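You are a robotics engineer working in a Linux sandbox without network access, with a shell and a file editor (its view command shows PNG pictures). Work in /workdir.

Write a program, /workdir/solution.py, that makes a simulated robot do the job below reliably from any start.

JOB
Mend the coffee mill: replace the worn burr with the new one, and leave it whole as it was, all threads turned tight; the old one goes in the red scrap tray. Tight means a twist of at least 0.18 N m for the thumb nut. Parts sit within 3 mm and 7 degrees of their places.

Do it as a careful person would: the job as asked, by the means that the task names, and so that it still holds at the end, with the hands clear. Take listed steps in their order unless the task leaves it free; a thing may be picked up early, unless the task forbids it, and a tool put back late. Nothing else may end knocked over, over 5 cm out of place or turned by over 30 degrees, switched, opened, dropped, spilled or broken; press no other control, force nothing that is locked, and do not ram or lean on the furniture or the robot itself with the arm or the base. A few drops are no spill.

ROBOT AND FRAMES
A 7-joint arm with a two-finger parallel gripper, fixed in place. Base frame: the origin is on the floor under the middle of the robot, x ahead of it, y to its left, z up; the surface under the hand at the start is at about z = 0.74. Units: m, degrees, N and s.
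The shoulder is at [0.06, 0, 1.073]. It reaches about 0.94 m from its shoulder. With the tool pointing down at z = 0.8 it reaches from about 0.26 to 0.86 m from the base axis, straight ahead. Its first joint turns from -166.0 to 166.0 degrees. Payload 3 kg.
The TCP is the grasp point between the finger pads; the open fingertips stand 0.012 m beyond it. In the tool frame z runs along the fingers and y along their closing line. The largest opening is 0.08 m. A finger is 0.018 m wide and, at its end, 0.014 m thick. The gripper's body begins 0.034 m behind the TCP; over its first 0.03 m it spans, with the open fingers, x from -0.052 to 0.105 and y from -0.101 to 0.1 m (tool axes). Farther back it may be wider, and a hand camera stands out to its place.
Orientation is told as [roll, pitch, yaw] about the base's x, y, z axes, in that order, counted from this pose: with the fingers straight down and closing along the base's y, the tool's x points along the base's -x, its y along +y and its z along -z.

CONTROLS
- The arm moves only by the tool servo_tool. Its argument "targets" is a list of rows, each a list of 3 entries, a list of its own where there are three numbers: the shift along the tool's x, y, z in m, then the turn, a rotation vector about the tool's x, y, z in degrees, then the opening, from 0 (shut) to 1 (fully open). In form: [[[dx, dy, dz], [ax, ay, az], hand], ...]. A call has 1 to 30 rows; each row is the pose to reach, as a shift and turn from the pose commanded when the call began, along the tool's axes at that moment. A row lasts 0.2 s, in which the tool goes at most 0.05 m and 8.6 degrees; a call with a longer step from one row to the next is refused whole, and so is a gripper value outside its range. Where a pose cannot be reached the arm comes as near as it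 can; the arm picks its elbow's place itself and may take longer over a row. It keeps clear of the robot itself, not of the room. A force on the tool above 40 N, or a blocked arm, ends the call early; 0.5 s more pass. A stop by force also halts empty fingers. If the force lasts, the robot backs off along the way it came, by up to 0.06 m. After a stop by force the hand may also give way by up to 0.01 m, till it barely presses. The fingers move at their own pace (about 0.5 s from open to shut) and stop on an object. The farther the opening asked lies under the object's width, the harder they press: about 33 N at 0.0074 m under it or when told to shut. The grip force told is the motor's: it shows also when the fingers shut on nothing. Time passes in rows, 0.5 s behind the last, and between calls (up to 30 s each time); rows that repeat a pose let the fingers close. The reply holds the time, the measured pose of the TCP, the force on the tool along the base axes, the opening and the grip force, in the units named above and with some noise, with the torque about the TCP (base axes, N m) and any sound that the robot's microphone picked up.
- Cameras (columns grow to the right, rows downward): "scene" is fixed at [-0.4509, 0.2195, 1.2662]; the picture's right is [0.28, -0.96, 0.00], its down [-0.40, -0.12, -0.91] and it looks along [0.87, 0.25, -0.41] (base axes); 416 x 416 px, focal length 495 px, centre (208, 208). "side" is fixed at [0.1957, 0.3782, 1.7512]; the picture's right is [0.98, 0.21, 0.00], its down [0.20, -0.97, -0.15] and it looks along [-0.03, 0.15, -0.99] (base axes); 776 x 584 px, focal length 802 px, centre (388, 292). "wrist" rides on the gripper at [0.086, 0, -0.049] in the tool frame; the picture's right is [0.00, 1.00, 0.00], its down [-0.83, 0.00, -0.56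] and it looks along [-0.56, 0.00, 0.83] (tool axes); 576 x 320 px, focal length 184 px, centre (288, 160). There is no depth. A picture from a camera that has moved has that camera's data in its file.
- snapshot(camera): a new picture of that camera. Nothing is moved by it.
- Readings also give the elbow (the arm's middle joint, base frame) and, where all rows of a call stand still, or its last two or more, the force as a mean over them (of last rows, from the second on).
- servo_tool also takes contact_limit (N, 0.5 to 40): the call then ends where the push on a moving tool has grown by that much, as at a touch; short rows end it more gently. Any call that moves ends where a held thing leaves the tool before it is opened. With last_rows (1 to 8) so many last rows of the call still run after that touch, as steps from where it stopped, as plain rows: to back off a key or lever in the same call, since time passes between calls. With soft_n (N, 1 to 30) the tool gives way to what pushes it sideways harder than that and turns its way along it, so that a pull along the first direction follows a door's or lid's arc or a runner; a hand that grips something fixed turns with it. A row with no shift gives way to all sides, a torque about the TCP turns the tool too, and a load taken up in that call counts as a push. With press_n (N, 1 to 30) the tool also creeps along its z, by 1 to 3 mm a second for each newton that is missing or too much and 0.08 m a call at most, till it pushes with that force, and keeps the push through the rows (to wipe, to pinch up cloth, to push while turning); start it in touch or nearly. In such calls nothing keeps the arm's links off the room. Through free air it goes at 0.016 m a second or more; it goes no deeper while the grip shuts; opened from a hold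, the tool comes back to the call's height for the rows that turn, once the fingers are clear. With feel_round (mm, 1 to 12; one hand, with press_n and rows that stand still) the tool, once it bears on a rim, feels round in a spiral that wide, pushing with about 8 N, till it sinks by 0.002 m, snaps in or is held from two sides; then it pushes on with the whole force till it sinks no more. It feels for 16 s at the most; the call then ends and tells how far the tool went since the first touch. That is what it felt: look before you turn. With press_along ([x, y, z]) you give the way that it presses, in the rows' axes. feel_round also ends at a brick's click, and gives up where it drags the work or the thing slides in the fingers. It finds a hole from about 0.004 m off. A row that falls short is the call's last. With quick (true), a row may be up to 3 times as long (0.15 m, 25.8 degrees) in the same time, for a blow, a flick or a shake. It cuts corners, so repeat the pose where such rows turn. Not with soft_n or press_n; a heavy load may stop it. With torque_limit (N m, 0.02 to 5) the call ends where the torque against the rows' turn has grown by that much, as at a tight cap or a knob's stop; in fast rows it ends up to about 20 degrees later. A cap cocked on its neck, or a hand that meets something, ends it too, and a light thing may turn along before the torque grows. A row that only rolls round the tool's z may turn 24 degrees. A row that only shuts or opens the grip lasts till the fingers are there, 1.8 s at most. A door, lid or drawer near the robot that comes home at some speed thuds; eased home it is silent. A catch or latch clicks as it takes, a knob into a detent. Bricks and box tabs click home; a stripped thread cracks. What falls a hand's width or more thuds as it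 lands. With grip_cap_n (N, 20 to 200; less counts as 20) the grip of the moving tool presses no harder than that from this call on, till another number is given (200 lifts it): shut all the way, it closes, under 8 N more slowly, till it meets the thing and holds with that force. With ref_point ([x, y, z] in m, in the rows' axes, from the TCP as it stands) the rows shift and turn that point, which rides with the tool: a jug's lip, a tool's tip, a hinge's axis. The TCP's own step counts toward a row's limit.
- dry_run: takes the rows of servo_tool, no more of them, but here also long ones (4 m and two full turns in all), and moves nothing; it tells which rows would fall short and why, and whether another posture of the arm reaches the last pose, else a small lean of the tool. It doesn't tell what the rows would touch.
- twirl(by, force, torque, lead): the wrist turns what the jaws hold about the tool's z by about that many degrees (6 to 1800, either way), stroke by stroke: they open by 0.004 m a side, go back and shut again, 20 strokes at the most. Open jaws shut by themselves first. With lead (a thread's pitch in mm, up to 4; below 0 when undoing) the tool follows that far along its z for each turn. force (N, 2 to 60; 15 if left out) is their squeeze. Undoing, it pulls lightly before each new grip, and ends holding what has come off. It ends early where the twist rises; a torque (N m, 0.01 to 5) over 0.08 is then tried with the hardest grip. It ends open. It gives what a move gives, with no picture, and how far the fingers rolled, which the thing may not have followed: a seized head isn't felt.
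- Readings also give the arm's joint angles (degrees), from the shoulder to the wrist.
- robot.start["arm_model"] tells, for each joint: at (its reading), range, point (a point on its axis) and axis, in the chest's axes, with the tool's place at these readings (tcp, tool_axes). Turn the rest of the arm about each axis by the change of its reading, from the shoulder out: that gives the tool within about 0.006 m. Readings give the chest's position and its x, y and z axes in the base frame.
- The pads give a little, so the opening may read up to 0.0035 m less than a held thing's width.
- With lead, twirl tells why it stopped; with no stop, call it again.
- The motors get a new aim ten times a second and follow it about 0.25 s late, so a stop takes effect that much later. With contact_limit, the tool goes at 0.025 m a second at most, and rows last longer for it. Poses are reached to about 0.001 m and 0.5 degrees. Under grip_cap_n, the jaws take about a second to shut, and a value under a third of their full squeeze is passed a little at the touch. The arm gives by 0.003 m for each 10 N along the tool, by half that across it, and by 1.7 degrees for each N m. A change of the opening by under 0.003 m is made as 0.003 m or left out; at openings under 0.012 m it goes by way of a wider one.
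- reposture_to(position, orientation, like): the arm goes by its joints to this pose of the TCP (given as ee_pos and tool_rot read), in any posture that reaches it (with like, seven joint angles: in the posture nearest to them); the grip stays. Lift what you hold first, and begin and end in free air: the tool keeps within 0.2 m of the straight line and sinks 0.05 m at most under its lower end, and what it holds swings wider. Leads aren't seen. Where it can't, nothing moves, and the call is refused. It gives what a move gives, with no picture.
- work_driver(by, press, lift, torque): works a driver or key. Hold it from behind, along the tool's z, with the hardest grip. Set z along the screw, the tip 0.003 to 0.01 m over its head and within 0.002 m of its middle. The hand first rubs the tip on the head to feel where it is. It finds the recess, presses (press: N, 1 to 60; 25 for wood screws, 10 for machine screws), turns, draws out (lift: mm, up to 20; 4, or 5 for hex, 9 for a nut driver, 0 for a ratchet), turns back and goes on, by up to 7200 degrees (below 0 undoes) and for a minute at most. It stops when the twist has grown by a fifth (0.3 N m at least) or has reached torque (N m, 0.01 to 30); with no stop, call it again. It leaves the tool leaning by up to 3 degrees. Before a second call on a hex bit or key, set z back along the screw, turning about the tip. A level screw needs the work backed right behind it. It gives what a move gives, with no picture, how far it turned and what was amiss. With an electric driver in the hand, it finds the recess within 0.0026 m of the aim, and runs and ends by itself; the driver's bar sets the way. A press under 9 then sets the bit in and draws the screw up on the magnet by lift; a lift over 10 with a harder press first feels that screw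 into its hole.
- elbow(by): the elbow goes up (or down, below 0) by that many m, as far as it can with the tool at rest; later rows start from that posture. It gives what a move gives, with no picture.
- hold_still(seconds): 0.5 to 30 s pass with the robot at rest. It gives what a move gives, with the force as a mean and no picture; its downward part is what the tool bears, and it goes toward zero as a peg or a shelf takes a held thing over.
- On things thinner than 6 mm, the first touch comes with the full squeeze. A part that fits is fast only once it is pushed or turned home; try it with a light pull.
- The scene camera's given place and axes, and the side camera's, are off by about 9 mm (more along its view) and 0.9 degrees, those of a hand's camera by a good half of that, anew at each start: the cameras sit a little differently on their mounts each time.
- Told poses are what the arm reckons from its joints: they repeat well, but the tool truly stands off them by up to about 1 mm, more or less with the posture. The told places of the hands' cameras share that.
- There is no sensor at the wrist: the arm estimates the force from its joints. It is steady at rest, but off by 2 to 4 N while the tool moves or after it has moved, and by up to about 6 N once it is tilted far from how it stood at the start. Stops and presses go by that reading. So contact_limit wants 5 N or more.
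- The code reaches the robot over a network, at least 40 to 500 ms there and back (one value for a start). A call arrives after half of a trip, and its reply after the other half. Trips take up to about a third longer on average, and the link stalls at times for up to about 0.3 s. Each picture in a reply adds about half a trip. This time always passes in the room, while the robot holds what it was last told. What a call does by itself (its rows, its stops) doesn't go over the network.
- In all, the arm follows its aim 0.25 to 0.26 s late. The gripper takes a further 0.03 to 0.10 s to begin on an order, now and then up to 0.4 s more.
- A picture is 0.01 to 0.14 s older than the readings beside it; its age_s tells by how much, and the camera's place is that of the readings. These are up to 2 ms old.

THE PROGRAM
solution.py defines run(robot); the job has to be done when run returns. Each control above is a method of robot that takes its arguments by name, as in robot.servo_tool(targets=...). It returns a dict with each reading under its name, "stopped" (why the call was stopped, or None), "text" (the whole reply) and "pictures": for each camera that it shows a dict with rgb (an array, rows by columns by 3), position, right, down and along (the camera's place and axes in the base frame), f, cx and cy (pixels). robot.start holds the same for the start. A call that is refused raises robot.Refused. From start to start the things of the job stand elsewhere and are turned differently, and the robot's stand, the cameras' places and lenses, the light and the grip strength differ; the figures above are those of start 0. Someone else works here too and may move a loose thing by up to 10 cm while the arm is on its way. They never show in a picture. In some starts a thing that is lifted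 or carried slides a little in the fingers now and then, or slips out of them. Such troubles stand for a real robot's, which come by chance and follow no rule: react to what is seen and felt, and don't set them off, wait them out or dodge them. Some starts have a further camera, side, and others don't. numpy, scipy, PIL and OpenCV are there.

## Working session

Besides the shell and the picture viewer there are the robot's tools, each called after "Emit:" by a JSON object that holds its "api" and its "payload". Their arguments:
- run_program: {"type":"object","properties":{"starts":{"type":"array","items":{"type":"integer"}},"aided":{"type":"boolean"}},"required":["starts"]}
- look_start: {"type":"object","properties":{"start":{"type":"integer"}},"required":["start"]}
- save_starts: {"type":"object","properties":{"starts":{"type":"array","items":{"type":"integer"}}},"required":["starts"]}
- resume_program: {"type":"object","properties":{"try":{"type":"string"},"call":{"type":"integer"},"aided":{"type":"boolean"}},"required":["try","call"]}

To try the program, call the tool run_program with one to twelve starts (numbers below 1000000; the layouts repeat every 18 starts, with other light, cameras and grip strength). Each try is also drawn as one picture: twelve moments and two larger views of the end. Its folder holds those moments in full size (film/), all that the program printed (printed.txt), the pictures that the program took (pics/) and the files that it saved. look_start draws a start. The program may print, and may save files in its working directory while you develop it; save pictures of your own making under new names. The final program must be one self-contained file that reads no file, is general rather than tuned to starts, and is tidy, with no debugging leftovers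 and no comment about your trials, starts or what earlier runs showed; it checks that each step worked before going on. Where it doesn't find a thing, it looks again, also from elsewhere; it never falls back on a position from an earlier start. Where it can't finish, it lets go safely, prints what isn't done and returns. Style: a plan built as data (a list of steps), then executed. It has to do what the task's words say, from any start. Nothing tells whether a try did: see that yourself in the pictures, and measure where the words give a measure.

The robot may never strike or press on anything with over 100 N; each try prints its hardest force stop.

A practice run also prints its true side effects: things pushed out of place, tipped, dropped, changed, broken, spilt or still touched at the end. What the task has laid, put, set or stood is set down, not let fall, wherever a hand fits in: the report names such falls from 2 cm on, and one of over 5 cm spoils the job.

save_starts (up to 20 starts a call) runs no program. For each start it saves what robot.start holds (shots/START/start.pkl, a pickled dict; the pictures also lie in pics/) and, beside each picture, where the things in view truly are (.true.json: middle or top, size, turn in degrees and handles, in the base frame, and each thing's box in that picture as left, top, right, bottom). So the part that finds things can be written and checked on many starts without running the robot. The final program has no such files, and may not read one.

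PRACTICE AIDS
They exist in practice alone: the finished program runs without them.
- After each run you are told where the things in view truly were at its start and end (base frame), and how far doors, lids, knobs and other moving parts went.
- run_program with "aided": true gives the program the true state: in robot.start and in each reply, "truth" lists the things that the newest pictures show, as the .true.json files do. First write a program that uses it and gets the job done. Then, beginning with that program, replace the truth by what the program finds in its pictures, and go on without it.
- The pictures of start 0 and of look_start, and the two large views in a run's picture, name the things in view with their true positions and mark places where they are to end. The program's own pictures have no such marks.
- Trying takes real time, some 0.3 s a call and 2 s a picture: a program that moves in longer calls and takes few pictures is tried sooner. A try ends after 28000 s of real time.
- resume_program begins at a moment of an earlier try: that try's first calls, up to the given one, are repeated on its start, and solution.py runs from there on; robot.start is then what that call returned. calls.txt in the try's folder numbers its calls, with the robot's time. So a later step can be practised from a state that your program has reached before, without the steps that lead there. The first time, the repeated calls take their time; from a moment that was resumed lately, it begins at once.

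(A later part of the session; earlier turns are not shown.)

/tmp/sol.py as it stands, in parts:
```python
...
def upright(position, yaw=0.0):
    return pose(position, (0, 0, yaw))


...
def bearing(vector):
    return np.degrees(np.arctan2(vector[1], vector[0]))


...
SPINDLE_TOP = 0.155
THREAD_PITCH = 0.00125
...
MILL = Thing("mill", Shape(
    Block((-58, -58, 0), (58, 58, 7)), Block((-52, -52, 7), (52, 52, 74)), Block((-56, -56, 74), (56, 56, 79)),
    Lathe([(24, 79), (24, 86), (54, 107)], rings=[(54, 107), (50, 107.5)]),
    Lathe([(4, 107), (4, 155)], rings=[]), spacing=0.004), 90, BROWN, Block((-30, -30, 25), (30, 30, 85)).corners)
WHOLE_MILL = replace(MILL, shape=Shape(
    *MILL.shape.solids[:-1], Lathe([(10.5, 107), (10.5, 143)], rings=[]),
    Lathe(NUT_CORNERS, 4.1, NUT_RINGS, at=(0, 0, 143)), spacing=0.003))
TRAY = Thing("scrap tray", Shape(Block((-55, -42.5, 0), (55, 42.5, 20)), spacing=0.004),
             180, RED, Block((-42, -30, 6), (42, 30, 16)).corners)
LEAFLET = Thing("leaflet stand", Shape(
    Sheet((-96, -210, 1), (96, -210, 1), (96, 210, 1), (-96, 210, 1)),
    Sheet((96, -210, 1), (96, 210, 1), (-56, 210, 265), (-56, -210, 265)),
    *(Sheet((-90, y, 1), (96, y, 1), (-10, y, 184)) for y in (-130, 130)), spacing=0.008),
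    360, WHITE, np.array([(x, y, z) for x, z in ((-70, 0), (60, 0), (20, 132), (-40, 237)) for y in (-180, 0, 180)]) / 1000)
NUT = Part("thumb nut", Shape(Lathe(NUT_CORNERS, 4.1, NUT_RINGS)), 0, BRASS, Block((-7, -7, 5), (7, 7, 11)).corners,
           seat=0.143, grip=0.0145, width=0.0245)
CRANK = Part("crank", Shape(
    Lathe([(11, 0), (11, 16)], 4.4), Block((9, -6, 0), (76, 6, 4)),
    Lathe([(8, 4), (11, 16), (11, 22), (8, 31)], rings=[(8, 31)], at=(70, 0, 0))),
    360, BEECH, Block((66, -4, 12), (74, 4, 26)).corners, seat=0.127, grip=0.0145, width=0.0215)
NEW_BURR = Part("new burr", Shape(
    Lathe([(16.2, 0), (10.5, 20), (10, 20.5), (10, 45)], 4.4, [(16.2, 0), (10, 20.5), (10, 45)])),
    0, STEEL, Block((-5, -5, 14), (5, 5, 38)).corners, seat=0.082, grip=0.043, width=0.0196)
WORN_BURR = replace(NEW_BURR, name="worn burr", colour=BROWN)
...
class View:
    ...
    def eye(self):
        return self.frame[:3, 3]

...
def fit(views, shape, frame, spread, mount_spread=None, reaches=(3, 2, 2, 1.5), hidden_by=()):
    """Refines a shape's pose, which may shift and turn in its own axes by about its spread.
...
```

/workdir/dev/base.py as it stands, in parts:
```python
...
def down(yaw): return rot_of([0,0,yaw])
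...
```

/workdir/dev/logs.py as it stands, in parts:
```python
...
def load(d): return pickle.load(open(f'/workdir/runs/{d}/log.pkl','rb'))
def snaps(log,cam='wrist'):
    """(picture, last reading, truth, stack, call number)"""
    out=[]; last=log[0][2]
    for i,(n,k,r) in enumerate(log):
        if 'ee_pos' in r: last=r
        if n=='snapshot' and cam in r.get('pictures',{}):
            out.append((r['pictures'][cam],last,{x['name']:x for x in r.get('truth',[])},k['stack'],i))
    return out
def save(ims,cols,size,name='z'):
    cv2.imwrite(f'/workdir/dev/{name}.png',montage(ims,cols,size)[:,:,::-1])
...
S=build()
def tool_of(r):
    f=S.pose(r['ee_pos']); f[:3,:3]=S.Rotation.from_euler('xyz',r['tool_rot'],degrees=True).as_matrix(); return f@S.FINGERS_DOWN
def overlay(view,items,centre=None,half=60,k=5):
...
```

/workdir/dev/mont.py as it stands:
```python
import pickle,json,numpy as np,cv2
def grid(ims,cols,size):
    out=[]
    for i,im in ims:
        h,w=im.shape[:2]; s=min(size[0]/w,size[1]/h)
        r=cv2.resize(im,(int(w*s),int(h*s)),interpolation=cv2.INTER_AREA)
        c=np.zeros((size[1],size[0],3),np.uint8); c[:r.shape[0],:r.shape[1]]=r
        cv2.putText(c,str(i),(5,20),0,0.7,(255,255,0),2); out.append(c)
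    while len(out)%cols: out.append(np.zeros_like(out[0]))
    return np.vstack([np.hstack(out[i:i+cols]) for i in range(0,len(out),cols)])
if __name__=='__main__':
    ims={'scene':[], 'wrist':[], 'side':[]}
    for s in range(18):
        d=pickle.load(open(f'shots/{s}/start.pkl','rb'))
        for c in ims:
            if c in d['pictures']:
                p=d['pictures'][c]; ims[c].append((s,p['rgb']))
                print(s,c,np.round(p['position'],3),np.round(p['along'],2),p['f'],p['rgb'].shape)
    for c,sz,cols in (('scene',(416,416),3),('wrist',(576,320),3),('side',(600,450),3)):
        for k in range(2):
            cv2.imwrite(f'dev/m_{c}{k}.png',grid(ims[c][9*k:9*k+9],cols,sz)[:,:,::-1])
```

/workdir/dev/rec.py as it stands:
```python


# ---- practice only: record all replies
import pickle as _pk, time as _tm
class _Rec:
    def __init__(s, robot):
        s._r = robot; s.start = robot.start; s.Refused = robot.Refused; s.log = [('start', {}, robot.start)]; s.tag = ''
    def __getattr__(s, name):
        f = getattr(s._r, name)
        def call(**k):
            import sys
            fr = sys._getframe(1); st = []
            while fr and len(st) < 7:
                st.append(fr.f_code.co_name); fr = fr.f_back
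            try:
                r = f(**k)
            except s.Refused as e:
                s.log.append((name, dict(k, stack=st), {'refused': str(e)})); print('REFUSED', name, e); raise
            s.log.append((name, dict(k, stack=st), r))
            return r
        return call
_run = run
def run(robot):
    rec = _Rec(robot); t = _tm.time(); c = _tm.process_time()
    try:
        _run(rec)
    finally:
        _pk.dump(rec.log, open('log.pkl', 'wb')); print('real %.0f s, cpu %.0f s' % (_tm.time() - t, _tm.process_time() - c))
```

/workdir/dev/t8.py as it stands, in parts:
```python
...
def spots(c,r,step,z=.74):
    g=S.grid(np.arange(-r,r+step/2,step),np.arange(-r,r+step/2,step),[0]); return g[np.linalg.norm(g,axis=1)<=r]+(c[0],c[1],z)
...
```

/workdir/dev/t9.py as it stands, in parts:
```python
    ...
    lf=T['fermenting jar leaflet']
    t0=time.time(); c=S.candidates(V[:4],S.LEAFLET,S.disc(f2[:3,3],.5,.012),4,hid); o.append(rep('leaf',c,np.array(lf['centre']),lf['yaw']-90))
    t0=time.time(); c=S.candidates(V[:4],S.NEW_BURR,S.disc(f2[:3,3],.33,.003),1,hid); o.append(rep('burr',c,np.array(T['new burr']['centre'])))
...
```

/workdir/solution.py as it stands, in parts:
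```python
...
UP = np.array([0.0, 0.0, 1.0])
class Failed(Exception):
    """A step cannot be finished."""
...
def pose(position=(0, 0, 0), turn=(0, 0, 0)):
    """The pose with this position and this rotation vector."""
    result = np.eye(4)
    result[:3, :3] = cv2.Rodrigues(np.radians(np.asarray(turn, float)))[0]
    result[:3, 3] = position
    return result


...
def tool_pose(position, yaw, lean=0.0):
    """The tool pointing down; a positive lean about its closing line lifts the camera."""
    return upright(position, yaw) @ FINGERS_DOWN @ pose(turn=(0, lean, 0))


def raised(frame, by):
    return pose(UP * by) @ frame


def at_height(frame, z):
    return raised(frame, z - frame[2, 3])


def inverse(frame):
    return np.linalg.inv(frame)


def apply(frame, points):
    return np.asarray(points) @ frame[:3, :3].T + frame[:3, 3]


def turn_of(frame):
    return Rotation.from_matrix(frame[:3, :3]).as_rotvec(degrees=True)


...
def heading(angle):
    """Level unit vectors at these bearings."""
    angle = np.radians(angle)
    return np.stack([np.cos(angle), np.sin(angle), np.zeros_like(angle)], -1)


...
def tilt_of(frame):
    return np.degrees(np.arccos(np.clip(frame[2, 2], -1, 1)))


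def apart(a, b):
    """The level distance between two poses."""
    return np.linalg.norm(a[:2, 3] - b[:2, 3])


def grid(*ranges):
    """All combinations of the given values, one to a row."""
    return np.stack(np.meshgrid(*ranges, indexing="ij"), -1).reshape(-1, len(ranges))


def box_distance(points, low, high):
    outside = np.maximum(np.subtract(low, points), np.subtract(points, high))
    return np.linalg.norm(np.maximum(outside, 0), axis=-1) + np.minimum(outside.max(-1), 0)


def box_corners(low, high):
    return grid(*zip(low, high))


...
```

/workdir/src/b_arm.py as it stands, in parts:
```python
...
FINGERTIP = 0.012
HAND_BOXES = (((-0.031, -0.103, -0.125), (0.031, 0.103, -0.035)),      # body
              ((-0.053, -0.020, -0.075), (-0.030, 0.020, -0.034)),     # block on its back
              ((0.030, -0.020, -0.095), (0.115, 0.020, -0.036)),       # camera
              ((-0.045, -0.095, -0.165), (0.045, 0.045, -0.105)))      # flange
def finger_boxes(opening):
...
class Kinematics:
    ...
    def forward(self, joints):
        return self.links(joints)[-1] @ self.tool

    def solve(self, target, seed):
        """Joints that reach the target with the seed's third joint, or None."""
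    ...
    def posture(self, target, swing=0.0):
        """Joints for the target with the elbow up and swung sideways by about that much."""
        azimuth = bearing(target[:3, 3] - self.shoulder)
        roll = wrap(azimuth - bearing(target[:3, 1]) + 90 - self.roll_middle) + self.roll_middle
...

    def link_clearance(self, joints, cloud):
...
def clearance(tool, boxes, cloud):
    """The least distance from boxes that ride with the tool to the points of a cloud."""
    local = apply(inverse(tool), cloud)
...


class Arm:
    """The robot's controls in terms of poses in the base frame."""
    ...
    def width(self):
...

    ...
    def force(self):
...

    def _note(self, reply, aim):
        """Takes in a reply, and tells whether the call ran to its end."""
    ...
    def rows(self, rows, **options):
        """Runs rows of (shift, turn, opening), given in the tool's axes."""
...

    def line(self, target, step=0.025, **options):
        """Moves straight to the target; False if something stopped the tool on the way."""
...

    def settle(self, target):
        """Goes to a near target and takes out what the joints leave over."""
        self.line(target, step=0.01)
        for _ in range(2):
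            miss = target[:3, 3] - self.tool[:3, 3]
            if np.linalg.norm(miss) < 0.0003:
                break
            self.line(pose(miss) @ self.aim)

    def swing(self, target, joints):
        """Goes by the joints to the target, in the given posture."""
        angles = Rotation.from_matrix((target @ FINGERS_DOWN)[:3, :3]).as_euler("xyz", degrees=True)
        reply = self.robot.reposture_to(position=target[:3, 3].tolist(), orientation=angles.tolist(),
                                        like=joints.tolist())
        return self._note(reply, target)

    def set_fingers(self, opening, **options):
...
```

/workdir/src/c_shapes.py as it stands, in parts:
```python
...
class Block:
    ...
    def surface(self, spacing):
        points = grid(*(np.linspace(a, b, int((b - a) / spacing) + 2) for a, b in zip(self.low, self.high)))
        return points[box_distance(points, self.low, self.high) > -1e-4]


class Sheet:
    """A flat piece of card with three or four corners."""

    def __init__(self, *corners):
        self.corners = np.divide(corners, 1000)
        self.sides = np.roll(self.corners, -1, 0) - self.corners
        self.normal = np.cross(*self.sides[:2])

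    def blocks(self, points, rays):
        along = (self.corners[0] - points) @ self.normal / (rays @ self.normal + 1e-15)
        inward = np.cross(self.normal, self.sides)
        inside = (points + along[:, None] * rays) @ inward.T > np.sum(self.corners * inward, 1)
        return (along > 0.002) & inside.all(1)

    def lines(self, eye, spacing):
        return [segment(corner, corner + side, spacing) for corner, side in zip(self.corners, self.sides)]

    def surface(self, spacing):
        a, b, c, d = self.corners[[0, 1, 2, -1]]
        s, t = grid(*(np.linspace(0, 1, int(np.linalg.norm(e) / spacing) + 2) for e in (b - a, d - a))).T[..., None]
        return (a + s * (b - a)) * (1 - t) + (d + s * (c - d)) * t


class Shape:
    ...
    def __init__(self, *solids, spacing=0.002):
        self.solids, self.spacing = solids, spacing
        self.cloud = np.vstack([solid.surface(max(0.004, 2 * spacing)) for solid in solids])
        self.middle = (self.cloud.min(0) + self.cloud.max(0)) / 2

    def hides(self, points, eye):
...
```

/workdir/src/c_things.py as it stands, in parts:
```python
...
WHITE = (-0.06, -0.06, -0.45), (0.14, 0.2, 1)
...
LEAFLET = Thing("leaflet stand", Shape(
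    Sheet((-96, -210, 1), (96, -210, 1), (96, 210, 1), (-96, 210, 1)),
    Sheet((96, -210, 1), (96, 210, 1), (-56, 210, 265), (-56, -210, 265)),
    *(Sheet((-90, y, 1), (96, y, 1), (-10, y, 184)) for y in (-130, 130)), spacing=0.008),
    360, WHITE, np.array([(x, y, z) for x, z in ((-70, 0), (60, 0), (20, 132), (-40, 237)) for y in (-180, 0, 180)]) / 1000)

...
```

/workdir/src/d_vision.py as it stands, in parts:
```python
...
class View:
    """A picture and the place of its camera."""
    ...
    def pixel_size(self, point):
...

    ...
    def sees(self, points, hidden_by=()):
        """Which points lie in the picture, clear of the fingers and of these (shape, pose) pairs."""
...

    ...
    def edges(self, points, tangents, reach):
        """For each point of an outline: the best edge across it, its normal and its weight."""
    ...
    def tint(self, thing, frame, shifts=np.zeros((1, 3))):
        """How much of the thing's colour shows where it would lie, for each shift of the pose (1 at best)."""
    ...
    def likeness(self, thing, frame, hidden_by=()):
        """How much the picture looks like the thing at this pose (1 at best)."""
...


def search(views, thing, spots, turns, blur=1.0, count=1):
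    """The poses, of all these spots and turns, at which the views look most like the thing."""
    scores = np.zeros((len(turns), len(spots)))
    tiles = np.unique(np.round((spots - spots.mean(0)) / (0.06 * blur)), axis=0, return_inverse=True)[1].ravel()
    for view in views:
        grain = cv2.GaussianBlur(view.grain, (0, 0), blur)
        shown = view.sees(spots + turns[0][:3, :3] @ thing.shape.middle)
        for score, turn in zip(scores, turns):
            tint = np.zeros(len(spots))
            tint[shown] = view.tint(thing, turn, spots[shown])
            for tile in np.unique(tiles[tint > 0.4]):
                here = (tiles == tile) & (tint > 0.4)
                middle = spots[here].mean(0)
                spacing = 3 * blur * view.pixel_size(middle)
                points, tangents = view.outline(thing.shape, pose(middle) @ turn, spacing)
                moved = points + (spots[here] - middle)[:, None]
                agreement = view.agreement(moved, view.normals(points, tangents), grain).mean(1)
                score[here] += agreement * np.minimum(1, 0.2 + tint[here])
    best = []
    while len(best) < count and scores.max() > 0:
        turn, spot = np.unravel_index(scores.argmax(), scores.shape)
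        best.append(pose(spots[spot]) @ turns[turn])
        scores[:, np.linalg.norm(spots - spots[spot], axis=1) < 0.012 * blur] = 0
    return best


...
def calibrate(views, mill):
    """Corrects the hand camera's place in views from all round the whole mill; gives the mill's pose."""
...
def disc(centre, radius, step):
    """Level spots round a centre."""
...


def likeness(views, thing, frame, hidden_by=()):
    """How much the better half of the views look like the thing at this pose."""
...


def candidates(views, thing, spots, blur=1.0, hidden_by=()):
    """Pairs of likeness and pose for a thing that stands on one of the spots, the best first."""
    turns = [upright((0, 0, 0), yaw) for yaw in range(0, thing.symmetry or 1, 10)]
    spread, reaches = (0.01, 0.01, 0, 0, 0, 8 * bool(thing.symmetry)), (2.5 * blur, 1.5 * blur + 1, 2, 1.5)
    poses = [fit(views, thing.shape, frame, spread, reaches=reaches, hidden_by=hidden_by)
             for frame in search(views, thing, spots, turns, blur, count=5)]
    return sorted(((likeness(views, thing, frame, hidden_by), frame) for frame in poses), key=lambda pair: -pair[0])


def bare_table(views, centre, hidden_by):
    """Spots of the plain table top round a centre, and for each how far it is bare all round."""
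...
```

```bash
cd /workdir; python3 - <<'E'
s=open('src/c_shapes.py').read()
s=s.replace('''    """A flat piece of card with three or four corners."""

    def __init__(self, *corners):
        self.corners = np.divide(corners, 1000)
''','''    """A flat piece of card with three or four corners, of whose sides the first few are free edges."""

    def __init__(self, corners, free):
        self.corners, self.free = np.divide(corners, 1000), free
''')
s=s.replace("for corner, side in zip(self.corners, self.sides)]","for corner, side in zip(self.corners[:self.free], self.sides)]")
open('src/c_shapes.py','w').write(s)
s=open('src/c_things.py').read()
a=s.index('    Sheet((-96'); b=s.index('    360, WHITE')
s=s[:a]+'''    Sheet([(96, 210, 1), (-96, 210, 1), (-96, -210, 1), (96, -210, 1)], 3),
    Sheet([(96, 210, 1), (-56, 210, 265), (-56, -210, 265), (96, -210, 1)], 3),
    *(Sheet([(-90, y, 1), (96, y, 1), (-10, y, 184)], 0) for y in (-130, 130)), spacing=0.008),
'''+s[b:]
open('src/c_things.py','w').write(s)
s=open('src/d_vision.py').read()
s=s.replace("(2.5 * blur, 1.5 * blur + 1, 2, 1.5)","(3 * blur, 3 * blur, 2 * blur, 2, 1.5)")
open('src/d_vision.py','w').write(s)
E
sed -i 's/S.disc(f2\[:3,3\],.5,.012)/S.disc(f2[:3,3],.45,.012)/' dev/t9.py; python3 dev/t9.py | grep leaf | cut -d'|' -f3,4
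```

```text
 tray 0.75/0.41 1.6mm -0.4° 8.2s| leaf 0.48/0.48 62.8mm -1.8° 6.7s
 tray 0.79/0.33 2.8mm -1.1° 9.8s| leaf 0.79/0.32 2.8mm -0.0° 6.0s
 tray 0.80/0.34 1.4mm -0.3° 5.5s| leaf 0.83/0.39 4.0mm 0.2° 9.0s
 tray 0.82/0.32 1.7mm -1.5° 5.3s| leaf 0.88/0.48 2.3mm -0.1° 6.0s
 tray 0.75/0.36 1.6mm 1.3° 6.6s| leaf 0.79/0.45 3.1mm -0.1° 7.5s
 tray 0.81/0.35 2.5mm -1.1° 5.4s| leaf 0.84/0.43 1.3mm -0.0° 6.9s
 tray 0.71/0.33 3.1mm 2.4° 4.2s| leaf 0.84/0.48 2.8mm 0.5° 6.3s
 tray 0.78/0.38 2.8mm 0.1° 5.7s| leaf 0.76/0.53 1.7mm 0.6° 5.5s
 tray 0.79/0.31 1.0mm -0.4° 5.1s| leaf 0.87/0.47 3.6mm 0.3° 6.1s
 tray 0.77/0.33 0.5mm 1.4° 3.9s| leaf 0.67/0.44 2.5mm 0.6° 6.8s
 tray 0.74/0.34 2.8mm -0.4° 4.5s| leaf 0.58/0.35 0.7mm 0.4° 7.1s
 tray 0.78/0.42 1.2mm -0.5° 4.5s| leaf 0.88/0.53 3.6mm 0.4° 4.6s
```

```bash
cd /workdir; cat > dev/t12.py <<'E'
from logs import *
cal=pickle.load(open('dev/cal.pkl','rb'))
s=0
sn=snaps(load(f'009_start{s}')); mount,f2,T=cal[s]
V=[S.View(p,mount,tool=tool_of(r)) for p,r,*_ in sn]; hid=[(S.WHOLE_MILL.shape,f2)]
lf=T['fermenting jar leaflet']; lf=S.upright((*lf['centre'][:2],.74),lf['yaw']-90)
print([(round(v.likeness(S.LEAFLET,lf,hid),2),round(v.tint(S.LEAFLET,lf)[0],2)) for v in V])
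for VV in (V[:4],V):
  c=S.candidates(VV,S.LEAFLET,S.disc(f2[:3,3],.45,.012),4,hid); print([(round(float(a),2),np.round((f-lf)[:2,3],3),round(S.bearing(f[:3,0]))) for a,f in c])
save([(s,overlay(V[i],[(S.LEAFLET.shape,lf)],k=2)) for i in (0,1,3,6)],2,(900,500))
E
python3 dev/t12.py
```

```text
[(np.float64(0.53), np.float32(1.0)), (np.float64(0.46), np.float32(1.0)), (np.float64(0.0), np.float32(0.0)), (np.float64(0.21), np.float32(0.69)), (np.float64(0.08), np.float32(0.42)), (np.float64(0.0), np.float32(0.0)), (np.float64(0.17), np.float32(0.64))]
[(0.48, array([-0.045, -0.043]), -47), (0.41, array([0.064, 0.045]), 136), (0.22, array([-0.173,  0.304]), 151), (0.16, array([-0.123,  0.311]), 139), (0.15, array([-0.003,  0.128]), 109)]
[(0.39, array([-0.046, -0.042]), -46), (0.29, array([0.063, 0.047]), 135), (0.13, array([-0.176,  0.302]), 151), (0.13, array([-0.128,  0.312]), -40), (0.09, array([-0.176,  0.21 ]), 50)]
```

View /workdir/dev/z.png

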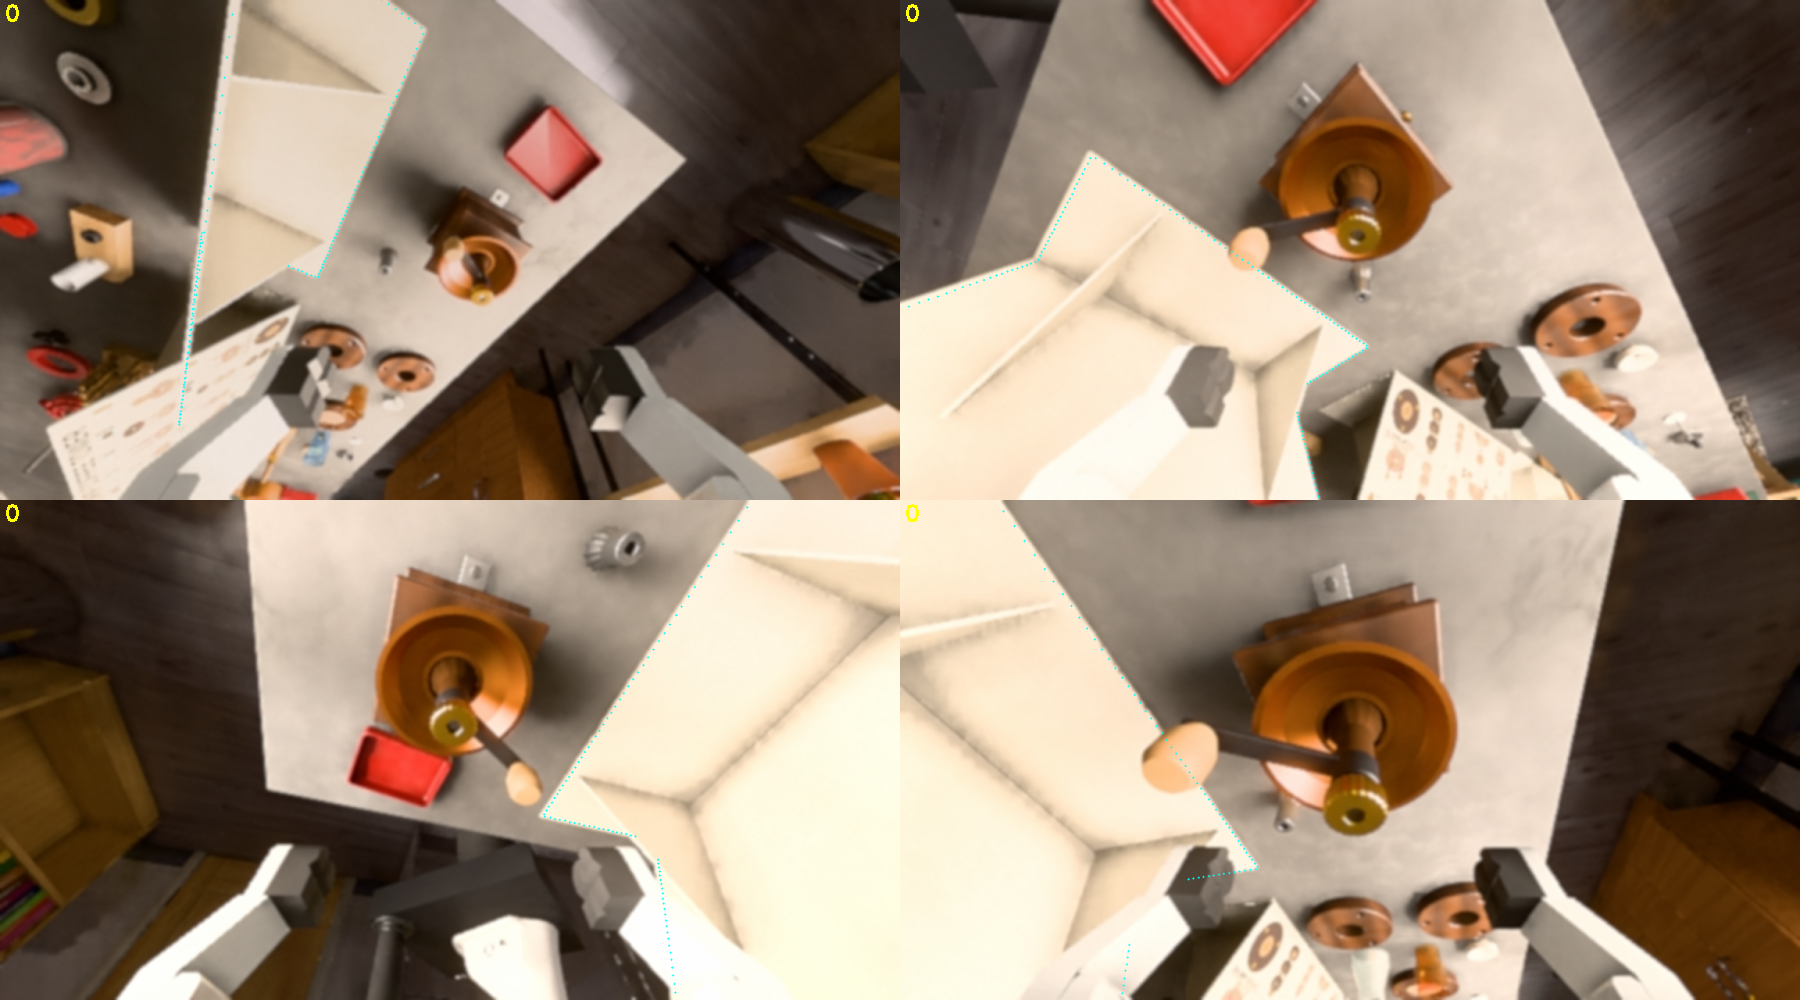

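```bash
cd /workdir; python3 - <<'E'
s=open('src/d_vision.py').read()
s=s.replace("""        shown = view.sees(spots + turns[0][:3, :3] @ thing.shape.middle)
        for score, turn in zip(scores, turns):
            tint = np.zeros(len(spots))
            tint[shown] = view.tint(thing, turn, spots[shown])
""","""        for score, turn in zip(scores, turns):
            tint = view.tint(thing, turn, spots)
""")
s=s.replace("range(0, thing.symmetry or 1, 10)]","range(0, thing.symmetry or 1, 5 if thing.symmetry > 180 else 10)]")
s=s.replace("spread, reaches = (0.01, 0.01, 0, 0, 0, 8 * bool(thing.symmetry))","spread, reaches = (0.005 * blur, 0.005 * blur, 0, 0, 0, 8 * bool(thing.symmetry))")
open('src/d_vision.py','w').write(s)
E
python3 dev/t9.py | grep leaf | cut -d'|' -f2,3,4
```

```text
 crank 0.61/0.00 1.5mm 0.5° 1.8s| tray 0.67/0.41 3.1mm -0.7° 8.1s| leaf 0.70/0.49 5.5mm -0.2° 14.7s
 crank 0.67/0.00 0.3mm -0.2° 1.5s| tray 0.79/0.33 2.7mm -1.1° 6.8s| leaf 0.79/0.38 2.8mm -0.0° 7.5s
 crank 0.71/0.00 0.6mm 0.5° 0.7s| tray 0.77/0.34 3.3mm -0.4° 3.8s| leaf 0.83/0.52 4.0mm 0.2° 14.2s
 crank 0.73/0.00 0.5mm 0.1° 0.8s| tray 0.82/0.32 1.7mm -1.4° 3.9s| leaf 0.88/0.48 2.3mm -0.1° 12.9s
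 crank 0.68/0.00 0.1mm -0.1° 0.9s| tray 0.75/0.36 1.6mm 1.2° 5.7s| leaf 0.79/0.45 3.2mm -0.1° 13.5s
 crank 0.70/0.00 0.5mm 0.2° 0.6s| tray 0.81/0.35 2.5mm -1.1° 4.1s| leaf 0.84/0.48 1.3mm -0.0° 12.7s
 crank 0.70/0.00 0.0mm 0.2° 0.8s| tray 0.70/0.34 3.6mm 2.1° 4.3s| leaf 0.84/0.54 2.8mm 0.5° 10.6s
 crank 0.65/0.00 0.8mm 0.6° 0.8s| tray 0.78/0.38 2.8mm 0.1° 5.4s| leaf 0.76/0.53 1.7mm 0.6° 10.9s
 crank 0.71/0.00 0.5mm 0.3° 1.1s| tray 0.79/0.31 1.0mm -0.4° 4.3s| leaf 0.87/0.54 3.6mm 0.3° 10.5s
 crank 0.67/0.00 1.1mm 1.3° 0.7s| tray 0.77/0.34 0.5mm 1.3° 3.8s| leaf 0.67/0.44 2.6mm 0.6° 13.2s
 crank 0.67/0.00 0.6mm 0.3° 1.0s| tray 0.75/0.35 2.7mm -0.4° 3.8s| leaf 0.58/0.42 0.7mm 0.4° 13.1s
 crank 0.70/0.00 0.6mm 0.5° 0.6s| tray 0.78/0.41 1.2mm -0.5° 3.7s| leaf 0.88/0.53 3.6mm 0.4° 9.1s
```

```bash
cd /workdir; python3 - <<'E'
s=open('src/c_shapes.py').read()
s=s.replace("""        points = grid(*(np.linspace(a, b, int((b - a) / spacing) + 2) for a, b in zip(self.low, self.high)))
        return points[box_distance(points, self.low, self.high) > -1e-4]
""","""        points = grid(*(np.linspace(a, b, int((b - a) / spacing) + 2) for a, b in zip(self.low, self.high)))
        return points[box_distance(points[:, :2], self.low[:2], self.high[:2]) > -1e-4]
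""")
s=s.replace("        self.middle = (self.cloud.min(0) + self.cloud.max(0)) / 2\n","")
open('src/c_shapes.py','w').write(s)
s=open('src/b_arm.py').read()
a=s.index('    def settle'); b=s.index('    def swing')
s=s[:a]+'''    def roll(self, angle, rise=0.0):
        """Turns the upright tool about its axis, anticlockwise as seen from above."""
        count = int(np.ceil(abs(angle) / 20))
        shares = np.minimum(np.arange(1, count + 2) / count, 1)
        return self.rows([(-UP * rise * share, -UP * angle * share, self.opening) for share in shares])

    def twist(self, count):
        """The mean torque about the upright that acts on the tool at rest."""
        torques = [self.reading["ft_torque"][2]]
        while len(torques) < count:
            self._note(self.robot.hold_still(seconds=0.5), self.aim)
            torques.append(self.reading["ft_torque"][2])
        return np.mean(torques)

'''+s[b:]
open('src/b_arm.py','w').write(s)
E
cat > src/e_bench.py <<'E'


# ------------------------------------------------------------------------------ moving

HOVER = 0.06


@dataclass
class Stance:
    tool: np.ndarray
    swing: float
    cost: float


class Bench:
    """The things on the table as last seen, and the ways of the arm among them."""

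    def __init__(self, arm):
        self.arm, self.kinematics = arm, arm.kinematics
        self.height = 0.74
        self.places = {}
        self.load = self.hold = None      # the part in the hand, and its pose in the tool's frame

    def cloud(self, without=None):
        clouds = [apply(frame, thing.shape.cloud) for thing, frame in self.places.items() if thing is not without]
        return np.vstack(clouds + [-UP])

    def screens(self, without=None):
        """All that may hide something from the camera, as (shape, pose) pairs."""
        places = {**self.places, **({self.load: self.arm.tool @ self.hold} if self.load else {})}
        return [(thing.shape, frame) for thing, frame in places.items() if thing is not without]

    def hand_cost(self, tool, opening, cloud):
        """What the hand lacks of ample room at this pose and on its way down to it."""
        corners = np.vstack([box_corners(*box) for box in HAND_BOXES])
        body = min(apply(tool, corners)[:, 2].min() - self.height,
                   *(clearance(raised(tool, by), HAND_BOXES, cloud) for by in (0, HOVER, 2 * HOVER)))
        fingers = clearance(tool, finger_boxes(opening), cloud)
        if body < 0.003 or fingers < 0.001:
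            return np.inf
        return max(0, 0.025 - body) + max(0, 0.008 - fingers)

    def choose(self, options, opening, without=None):
        """Of (tool pose, cost) options the one that best suits hand and arm, or None."""
        cloud, best = self.cloud(without), Stance(None, 0, np.inf)
        rated = [(cost + self.hand_cost(tool, opening, cloud), tool) for tool, cost in options]
        for cost, tool in sorted(rated, key=lambda pair: pair[0]):
            for swing in (0, -30, 30, -60, 60):
                if cost + 1e-4 * abs(swing) >= best.cost:
                    break
                postures = [self.kinematics.posture(raised(tool, by), swing) for by in (0, 2 * HOVER)]
                if any(joints is None for joints in postures):
                    break
                room = min(self.kinematics.link_clearance(joints, cloud) for joints in postures)
                strain = max(0, abs(postures[0][6] - self.kinematics.roll_middle) - 100) + max(0, 55 - postures[0][3])
                total = cost + 1e-4 * (abs(swing) + strain) + max(0, 0.035 - room)
                if room > 0.005 and total < best.cost:
                    best = Stance(tool, swing, total)
        return best if best.cost < np.inf else None

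    def path_clearance(self, start, end):
        """The least room that arm, hand and load have between two postures."""
        cloud, boxes = self.cloud(), HAND_BOXES + finger_boxes(self.arm.width)
        if self.load:
            load = apply(self.hold, self.load.shape.cloud)
            boxes += ((load.min(0), load.max(0)),)
        least = np.inf
        for joints in np.linspace(start, end, int(np.abs(end - start).max() / 4) + 8):
            tool = self.kinematics.forward(joints)
            least = min(least, clearance(tool, boxes, cloud), self.kinematics.link_clearance(joints, cloud),
                        tool[2, 3] - self.height - 0.04)
        return least

    def go(self, target, swing=0.0):
        """Takes the tool to the target: up, across at the lowest height that is clear, and down."""
        arm, here, final = self.arm, self.arm.tool, self.kinematics.posture(target, swing)
        if final is None:
            raise Failed("the arm does not reach there")
        if apart(here, target) < 0.015 and np.abs(final - arm.joints).max() < 15:
            arm.line(target)
            return
        for top in np.arange(max(here[2, 3], target[2, 3]), self.height + 0.5, 0.03):
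            stops = [at_height(here, top), at_height(target, top), target]
            postures = [self.kinematics.solve(stops[0], arm.joints), self.kinematics.posture(stops[1], swing), final]
            if all(joints is not None for joints in postures) and self.path_clearance(*postures[:2]) > 0.018:
                for stop, joints in zip(stops, postures):
                    if np.abs(joints - arm.joints).max() > 1 and not arm.swing(stop, joints):
                        raise Failed("the arm met something on its way")
                return
        raise Failed("there is no clear way for the arm")
E
cat > src/f_job.py <<'E'


# ----------------------------------------------------------------------------- the job

SURE = 0.38             # likeness from which a thing counts as seen
THREAD_LENGTH = 0.007   # how far above its seat the nut leaves the thread
STROKE = 200            # roll of the wrist in one stroke on the nut
TIGHT = 0.28            # N m


class Job:
    def __init__(self, robot):
        self.robot = robot
        self.arm = Arm(robot)
        self.bench = Bench(self.arm)
        self.places = self.bench.places
        self.mount = np.eye(4)      # from the hand camera's told place to its true one
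        self.seats = {}             # each part's pose in the whole mill
        self.bare = self.room = None

    # Looking

    def look(self):
        picture = self.robot.snapshot(camera="wrist")["pictures"]["wrist"]
        return View(picture, self.mount, self.arm.tool, self.arm.width)

    def look_from(self, spot, height, turn, back=0.0):
        """A view of the spot from that height, with the hand turned from its middle and drawn back."""
        kinematics = self.arm.kinematics
        yaw = bearing(spot - kinematics.shoulder) - kinematics.roll_middle + turn
        place = np.r_[spot[:2], self.bench.height + height] - back * heading(yaw)
        while kinematics.posture(tool_pose(place, yaw)) is None:
            reach = np.linalg.norm(place[:2])
            place[:2] *= 1 + 0.03 * np.sign(0.55 - reach)
            if abs(reach - 0.55) < 0.02:
                raise Failed("the arm finds no place to look from")
        self.bench.go(tool_pose(place, yaw))
        return self.look()

    def spot(self, thing, views, centre, radius):
        """Seeks a thing that stands on the table near a centre; notes its place if it is there."""
        centre = np.r_[centre[:2], self.bench.height]
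        blur = {TRAY: 2, LEAFLET: 4, WHOLE_MILL: 1.5}.get(thing, 1)
        step = 1.6 * blur * min(view.pixel_size(centre) for view in views)
        found = candidates(views, thing, disc(centre, radius, step), blur, self.bench.screens(thing))
        print("  spot", thing.name, [(round(float(a), 2), *np.round(f[:2, 3], 4).tolist()) for a, f in found[:2]])
        if found and found[0][0] > SURE:
            self.places[thing] = found[0][1]
            return True
        return False

    def hunt(self, thing):
        """Looks for a thing from one place after another round the mill."""
        mill = self.places[MILL][:3, 3]
        last = self.places.pop(thing, self.places[MILL])[:3, 3]
        vantages = [(last, turn) for turn in (0, -110, 110)]
        vantages += [(mill + 0.2 * heading(angle), 0) for angle in range(0, 360, 60)]
        for spot, turn in vantages:
            if self.spot(thing, [self.look_from(spot, 0.24, turn)], spot, 0.2):
                return
        raise Failed(f"the {thing.name} is nowhere to be seen")

    def measure_hold(self):
        """Sees how the held part lies in the fingers."""
        view, part, tool = self.look(), self.bench.load, self.arm.tool
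        expected = tool @ self.bench.hold
        ticks = np.arange(-0.02, 0.0201, 0.001)
        spots = expected[:3, 3] + grid(ticks, [0], ticks) @ tool[:3, :3].T
        turns = [pose(turn=tool[:3, 1] * angle) @ pose(turn=turn_of(expected)) for angle in range(-24, 25, 4)]
        spread = (0.002, 0.0003, 0.002, 0.5, 4, 3 * bool(part.symmetry))
        frames = [fit([view], part.shape, frame, spread) for frame in [expected] + search([view], part, spots, turns, 1.5)]
        scores = [view.likeness(part, frame) for frame in frames]
        best = frames[np.argmax(scores - 0.03 * np.arange(len(scores)))]
        print("  hold", part.name, np.round(scores, 2), np.round((inverse(tool) @ best - self.bench.hold)[:3, 3] * 1e3, 1),
              np.round(turn_of(inverse(expected) @ best), 1))
        self.bench.hold = inverse(tool) @ best
        return view

    def height_on_spindle(self, part):
        """Sees how far above its seat a part stands on the spindle; None if it is not there."""
        view, seat = self.look(), self.seats[part]
        spots = seat[:3, 3] + np.outer(np.arange(-0.003, SPINDLE_TOP - part.seat + 0.003, 0.0005), UP)
        screens = self.bench.screens(part)
        for frame in search([view], part, spots, [pose(turn=turn_of(seat))]):
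            frame = fit([view], part.shape, frame, (0.0003, 0.0003, 0.002, 0, 0, 0), hidden_by=screens)
            print("  rise", part.name, round((frame[2, 3] - seat[2, 3]) * 1e3, 2), round(view.likeness(part, frame, screens), 2))
            if view.likeness(part, frame, screens) > 0.25:
                self.places[part] = at_height(seat, frame[2, 3])
                return frame[2, 3] - seat[2, 3]
        return None

    # The survey

    def find_mill(self):
        """Finds the mill roughly, and gives the view from above that shows it."""
        reach = disc(np.r_[self.arm.kinematics.shoulder[:2], self.bench.height], 0.92, 0.006)
        guesses = []
        for camera in ("side", "scene", "wrist"):
            if camera in self.robot.start["pictures"] and not any(score > 0.5 for score, _ in guesses):
                guesses += candidates([View(self.robot.start["pictures"][camera])], WHOLE_MILL, reach, 2)
        spots = [frame[:3, 3] for _, frame in sorted(guesses, key=lambda pair: -pair[0])[:3]]
        for spot in spots + [0.6 * heading(angle) for angle in (0, 35, -35, 70, -70, 105, -105)]:
            for turn in (-45, 60):
                view = self.look_from(spot, 0.37, turn, back=0.06)
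                if self.spot(WHOLE_MILL, [view], spot, 0.25):
                    return view
        raise Failed("the mill is nowhere to be seen")

    def feel_table_height(self, mill):
        """Touches the top of the nut with shut fingers."""
        self.arm.set_fingers(0)
        stack = NUT.seat + NUT.shape.cloud[:, 2].max() + FINGERTIP
        above = pose(mill[:3, 3] + UP * (stack + 0.012)) @ pose(turn=turn_of(self.arm.aim))
        self.arm.line(above)
        if self.arm.line(raised(above, -0.03), step=0.002, contact_limit=6):
            raise Failed("the fingers did not meet the top of the mill")
        self.bench.height = self.arm.tool[2, 3] - stack - 0.0003
        self.arm.line(above)

    def survey(self):
        views = [self.find_mill()]
        mill = self.places[WHOLE_MILL]
        for height, turn in ((0.25, -120), (0.25, 0), (0.25, 120), (0.2, 90), (0.2, 0), (0.2, -90)):
            views.append(self.look_from(mill[:3, 3], height, turn))
        mill = calibrate(views[1:], mill)
        self.feel_table_height(mill)
        mill = calibrate(views[1:], at_height(mill, self.bench.height))
        print("  mill", np.round(mill[:3, 3], 4), likeness(views[1:], WHOLE_MILL, mill))
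        if likeness(views[1:], WHOLE_MILL, mill) < 0.5:
            raise Failed("the mill does not look as it should")
        self.mount = inverse(views[-1].told) @ views[-1].frame
        views[0].frame = views[0].told @ self.mount
        del self.places[WHOLE_MILL]
        self.places[MILL] = mill
        self.seats = {part: raised(mill, part.seat) for part in (NUT, CRANK, WORN_BURR, NEW_BURR)}
        cranks = candidates(views[1:], CRANK, self.seats[CRANK][None, :3, 3], 1.5, [(NUT.shape, self.seats[NUT])])
        if not cranks or cranks[0][0] < SURE:
            raise Failed("the crank is not to be seen on the mill")
        self.seats[CRANK] = upright(self.seats[CRANK][:3, 3], bearing(cranks[0][1][:3, 0]))
        self.places.update({part: self.seats[part] for part in (NUT, CRANK, WORN_BURR)})
        self.bare, self.room = bare_table(views, mill[:3, 3], self.bench.screens())
        self.spot(LEAFLET, views[:4], mill[:3, 3], 0.45)
        for thing in (TRAY, NEW_BURR):
            if not self.spot(thing, views[:4], mill[:3, 3], 0.33):
                self.hunt(thing)

    # Taking and laying down

    def on_spindle(self, part):
        return part in self.places and apart(self.places[part], self.seats[part]) < 0.004

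    def grasp_for(self, part):
        frame = self.places[part]
        yaws = bearing(frame[:3, 0]) + np.arange(0, 360, 180 if part.symmetry else 15)
        options = [(tool_pose(frame[:3, 3] + UP * (part.grip + 0.00012 * abs(lean)), yaw, lean), 0.0006 * abs(lean))
                   for lean in (0, -10, 10, -20, 20, -28, 28) for yaw in yaws]
        stance = self.bench.choose(options, part.width + 0.022, without=part)
        if not stance:
            raise Failed(f"the hand cannot get at the {part.name}")
        print("  grasp", part.name, round(stance.cost, 4), stance.swing, round(180 - tilt_of(stance.tool)))
        return stance

    def reach_for(self, part):
        """Brings the open fingers round a part; False if it turns out not to be where it was."""
        arm, before, stance = self.arm, self.places[part], self.grasp_for(part)
        arm.set_fingers(part.width + 0.022)
        self.bench.go(raised(stance.tool, HOVER), stance.swing)
        if self.on_spindle(part):
            if self.height_on_spindle(part) is None:
                self.hunt(part)
                return False
        elif not self.spot(part, [self.look()], before[:3, 3], 0.12):
            self.hunt(part)
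            return False
        change = self.places[part] @ inverse(before)
        if not part.symmetry:
            change = pose(self.places[part][:3, 3] - before[:3, 3])
        if apart(self.places[part], before) > 0.008 or abs(turn_of(change)[2]) > 10:
            return False
        grasp = change @ stance.tool
        arm.line(raised(grasp, HOVER - 0.015))
        if not arm.line(grasp, step=0.005, contact_limit=7):
            print("  bump")
            arm.line(raised(grasp, HOVER))
            return False
        return True

    def grip(self, part, force=200):
        """Shuts the fingers on a part; False if they do not read its width."""
        self.arm.set_fingers(0, grip_cap_n=force)
        return abs(self.arm.width - part.width) < 0.003

    def take_up(self, part):
        """Notes the gripped part as the load, and lifts it clear."""
        arm, frame = self.arm, self.places[part]
        top = self.bench.height + (SPINDLE_TOP + 0.022 if self.on_spindle(part) else 0.04)
        if not part.symmetry:
            frame = upright(frame[:3, 3], bearing(arm.tool[:3, 1]) - 90)
        del self.places[part]
        self.bench.load, self.bench.hold, arm.holding = part, inverse(arm.tool) @ frame, True
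        if not arm.line(raised(arm.aim, top - frame[2, 3]), step=0.008):
            print("  lift stopped", arm.reading["stopped"])
        self.measure_hold()

    def take(self, part):
        for _ in range(6):
            if self.bench.load is part:
                return
            if part not in self.places:
                self.hunt(part)
            if self.reach_for(part):
                if self.grip(part):
                    self.take_up(part)
                else:
                    self.let_go(part.width + 0.022)
        raise Failed(f"the {part.name} could not be taken")

    def let_go(self, opening):
        self.arm.set_fingers(opening)
        self.bench.load = None
        self.arm.line(raised(self.arm.aim, HOVER))

    def carry(self, goals, above):
        """Brings the load over the best of some (pose, cost) goals, and gives that goal."""
        part, unhold = self.bench.load, inverse(self.bench.hold)
        stance = self.bench.choose([(goal @ unhold, cost) for goal, cost in goals], part.width + 0.022)
        if not stance:
            raise Failed(f"the hand has no room to put the {part.name} down")
        print("  place", part.name, round(stance.cost, 4), stance.swing, np.round(stance.tool[:3, 3], 3))
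        self.bench.go(raised(stance.tool, above), stance.swing)
        return stance.tool @ inverse(unhold)

    def lower(self, goal, above):
        """Lines the load up over a goal and lowers it till it touches; tells how far short it stays."""
        arm = self.arm
        arm.line(raised(goal, above) @ inverse(self.bench.hold), step=0.01)
        arm.line(raised(goal, -0.005) @ inverse(self.bench.hold), step=0.003, contact_limit=6)
        return self.shortfall(goal)

    def shortfall(self, goal):
        return (self.arm.tool @ self.bench.hold)[2, 3] - goal[2, 3]

    def leave(self, goal):
        part = self.bench.load
        self.places[part] = goal
        self.let_go(part.width + 0.022)

    def parking_goals(self, part):
        others = [frame for thing, frame in self.places.items() if thing in (NUT, CRANK, NEW_BURR, TRAY)]
        spots, room = self.bare[self.room > 0.03], self.room[self.room > 0.03]
        gap = np.min([np.linalg.norm(spots - frame[:3, 3], axis=1) for frame in others], 0)
        from_mill = np.linalg.norm(spots - self.places[MILL][:3, 3], axis=1)
        reach = np.linalg.norm((spots - self.arm.kinematics.shoulder)[:, :2], axis=1)
        costs = (0.3 * np.maximum(0, 0.08 - room) + 0.3 * np.maximum(0, 0.13 - gap)
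                 + 0.1 * np.abs(from_mill - 0.18) + np.maximum(0, reach - 0.73))
        costs[gap < 0.06] = np.inf
        cloud, goals = self.bench.cloud(), []
        while len(goals) < 300 and costs.min(initial=np.inf) < np.inf:
            best = costs.argmin()
            for yaw in range(0, 360, 15):
                goal = upright(spots[best], yaw)
                far_end = apply(goal, part.patch.mean(0) * (1, 1, 0))
                if (np.linalg.norm(spots - far_end, axis=1).min() < 0.004
                        and clearance(goal, [(part.shape.cloud.min(0), part.shape.cloud.max(0))], cloud) > 0.03):
                    goals.append((goal, costs[best]))
            costs[np.linalg.norm(spots - spots[best], axis=1) < 0.03] = np.inf
        return goals

    def park(self, part):
        """Sets a part down on a bare spot of the table."""
        for _ in range(4):
            self.take(part)
            goal = self.carry(self.parking_goals(part), 0.04)
            self.measure_hold()
            short = self.lower(goal, 0.012)
            print("  short", round(short * 1e3, 1))
            if -0.004 < short < 0.006:
                self.leave(goal)
                return
            self.room = np.where(np.linalg.norm(self.bare - goal[:3, 3], axis=1) < 0.06, 0, self.room)
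            self.arm.line(raised(self.arm.aim, HOVER))
        raise Failed(f"there is no bare spot for the {part.name}")

    def scrap(self, part):
        """Stands a part in the tray."""
        for _ in range(5):
            self.take(part)
            tray = self.places[TRAY]
            goals = [(tray @ upright((x, y, 0.004), yaw), 0.15 * np.hypot(x, 2 * y))
                     for x in (-0.022, 0, 0.022) for y in (-0.01, 0, 0.01) for yaw in range(0, 360, 15)]
            goal = self.carry(goals, 0.05)
            if not self.spot(TRAY, [self.measure_hold()], tray[:3, 3], 0.12):
                self.hunt(TRAY)
            elif apart(self.places[TRAY], tray) < 0.008:
                short = self.lower(goal, 0.03)
                print("  short", round(short * 1e3, 1))
                if -0.004 < short < 0.01:
                    self.leave(goal)
                    return
                self.arm.line(raised(self.arm.aim, HOVER))
        raise Failed(f"the {part.name} could not be stood in the tray")

    def put_on(self, part):
        """Slides a part onto the spindle."""
        arm, seat = self.arm, self.seats[part]
        rest = raised(seat, THREAD_LENGTH if part is NUT else 0)
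        tip = self.bench.height + SPINDLE_TOP - rest[2, 3]
        for _ in range(5):
            self.take(part)
            goal = self.carry([(rest @ upright((0, 0, 0), yaw), 0) for yaw in range(0, 360, part.symmetry or 15)], tip + 0.022)
            self.measure_hold()
            short = self.lower(goal, tip + 0.005)
            print("  short", round(short * 1e3, 1))
            if short > 0.002:
                arm.rows([((0, 0, 0), (0, 0, 0), 0)] * 10, press_n=8, feel_round=4, press_along=(-UP @ arm.aim[:3, :3]).tolist())
                print("  felt", round(self.shortfall(goal) * 1e3, 1))
            self.measure_hold()
            if abs(self.shortfall(goal)) < 0.0025:
                self.leave(goal)
                return
            arm.line(raised(arm.aim, tip + 0.022 - self.shortfall(goal)), step=0.008)
        raise Failed(f"the {part.name} does not go onto the spindle")

    # The thread

    def start_stroke(self, sense):
        """Brings the open fingers round the nut, wound up for a stroke; tells how high the nut stands."""
        arm, seat = self.arm, self.seats[NUT][:3, 3]
        yaw = bearing(seat - arm.kinematics.shoulder) - arm.kinematics.roll_middle - sense * STROKE / 2
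        start = tool_pose(self.places[NUT][:3, 3] + UP * NUT.grip, yaw)
        arm.set_fingers(NUT.width + 0.015)
        if np.linalg.norm((arm.aim - start)[:3, 3]) < 0.005:
            arm.roll(arm.joints[6] - arm.kinematics.roll_middle - sense * STROKE / 2)
        else:
            self.bench.go(raised(start, 0.04))
        arm.line(start, step=0.01)
        rise = self.height_on_spindle(NUT)
        if rise is None:
            raise Failed("the thumb nut is not to be seen on the spindle")
        if abs(self.places[NUT][2, 3] + NUT.grip - start[2, 3]) > 0.001:
            arm.line(at_height(start, self.places[NUT][2, 3] + NUT.grip))
        return rise

    def turn_nut(self, angle):
        rise = THREAD_PITCH * angle / 360
        self.arm.roll(angle, rise)
        self.places[NUT] = raised(self.places[NUT], rise)

    def unscrew(self, nut):
        for _ in range(22):
            rise = self.start_stroke(1)
            if not self.grip(nut):
                continue
            self.turn_nut(STROKE)
            if rise > THREAD_LENGTH - 0.001:
                gripped = self.arm.aim
                if self.arm.line(raised(gripped, 0.005), step=0.002, contact_limit=6):
                    self.places[nut] = raised(self.places[nut], 0.005)
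                    self.take_up(nut)
                    return
                self.arm.line(gripped)
        raise Failed("the thumb nut does not come off")

    def run_down(self, nut):
        """Spins the nut down to its seat with a light grip, which slips there."""
        for _ in range(20):
            rise = self.start_stroke(-1)
            if self.grip(nut, force=20):
                self.turn_nut(-STROKE)
                print("   tw", round(self.arm.twist(1), 2), round(self.arm.force[2], 1))
            if rise < 0.0006:
                return
        raise Failed("the thumb nut does not go down its thread")

    def tighten(self, nut):
        arm = self.arm
        for _ in range(4):
            self.start_stroke(-1)
            arm.roll(-4)
            idle = arm.twist(6)
            if not self.grip(nut):
                continue
            for _ in range(STROKE // 4 - 1):
                self.turn_nut(-4)
                twist = arm.twist(1) - idle
                print("   t", round(twist, 2), end="")
                if twist > TIGHT - 0.1:
                    twist = arm.twist(6) - idle
                    print("   T", round(twist, 2), end="")
                    if twist > TIGHT:
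                        arm.set_fingers(nut.width + 0.015)
                        print("  idle", round(idle, 2), round(arm.twist(6), 2))
                        self.let_go(nut.width + 0.022)
                        return
        raise Failed("the thumb nut does not get tight")

    def inspect(self):
        self.look_from(self.places[MILL][:3, 3], 0.3, 0)


PLAN = [
    ("look over the mill and its table", Job.survey),
    ("unscrew the thumb nut", Job.unscrew, NUT),
    ("lay the thumb nut aside", Job.park, NUT),
    ("lay the crank aside", Job.park, CRANK),
    ("stand the worn burr in the scrap tray", Job.scrap, WORN_BURR),
    ("put the new burr on", Job.put_on, NEW_BURR),
    ("put the crank on", Job.put_on, CRANK),
    ("put the thumb nut on", Job.put_on, NUT),
    ("run the thumb nut down", Job.run_down, NUT),
    ("tighten the thumb nut", Job.tighten, NUT),
    ("inspect the mill", Job.inspect),
]


def run(robot):
    job = Job(robot)
    for index, (words, action, *arguments) in enumerate(PLAN):
        print(words, job.arm.reading["clock"])
        try:
            action(job, *arguments)
        except (Failed, Slipped, robot.Refused) as trouble:
            print("Stopped:", repr(trouble), job.arm.reading["stopped"])
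            job.arm.holding = False
            job.look()
            return
E
cat src/*.py dev/rec.py > solution.py; python3 -c "import ast;ast.parse(open('solution.py').read())"; python3 -m pyflakes solution.py 2>&1 | head
```

```text
python3.13: No module named pyflakes
```

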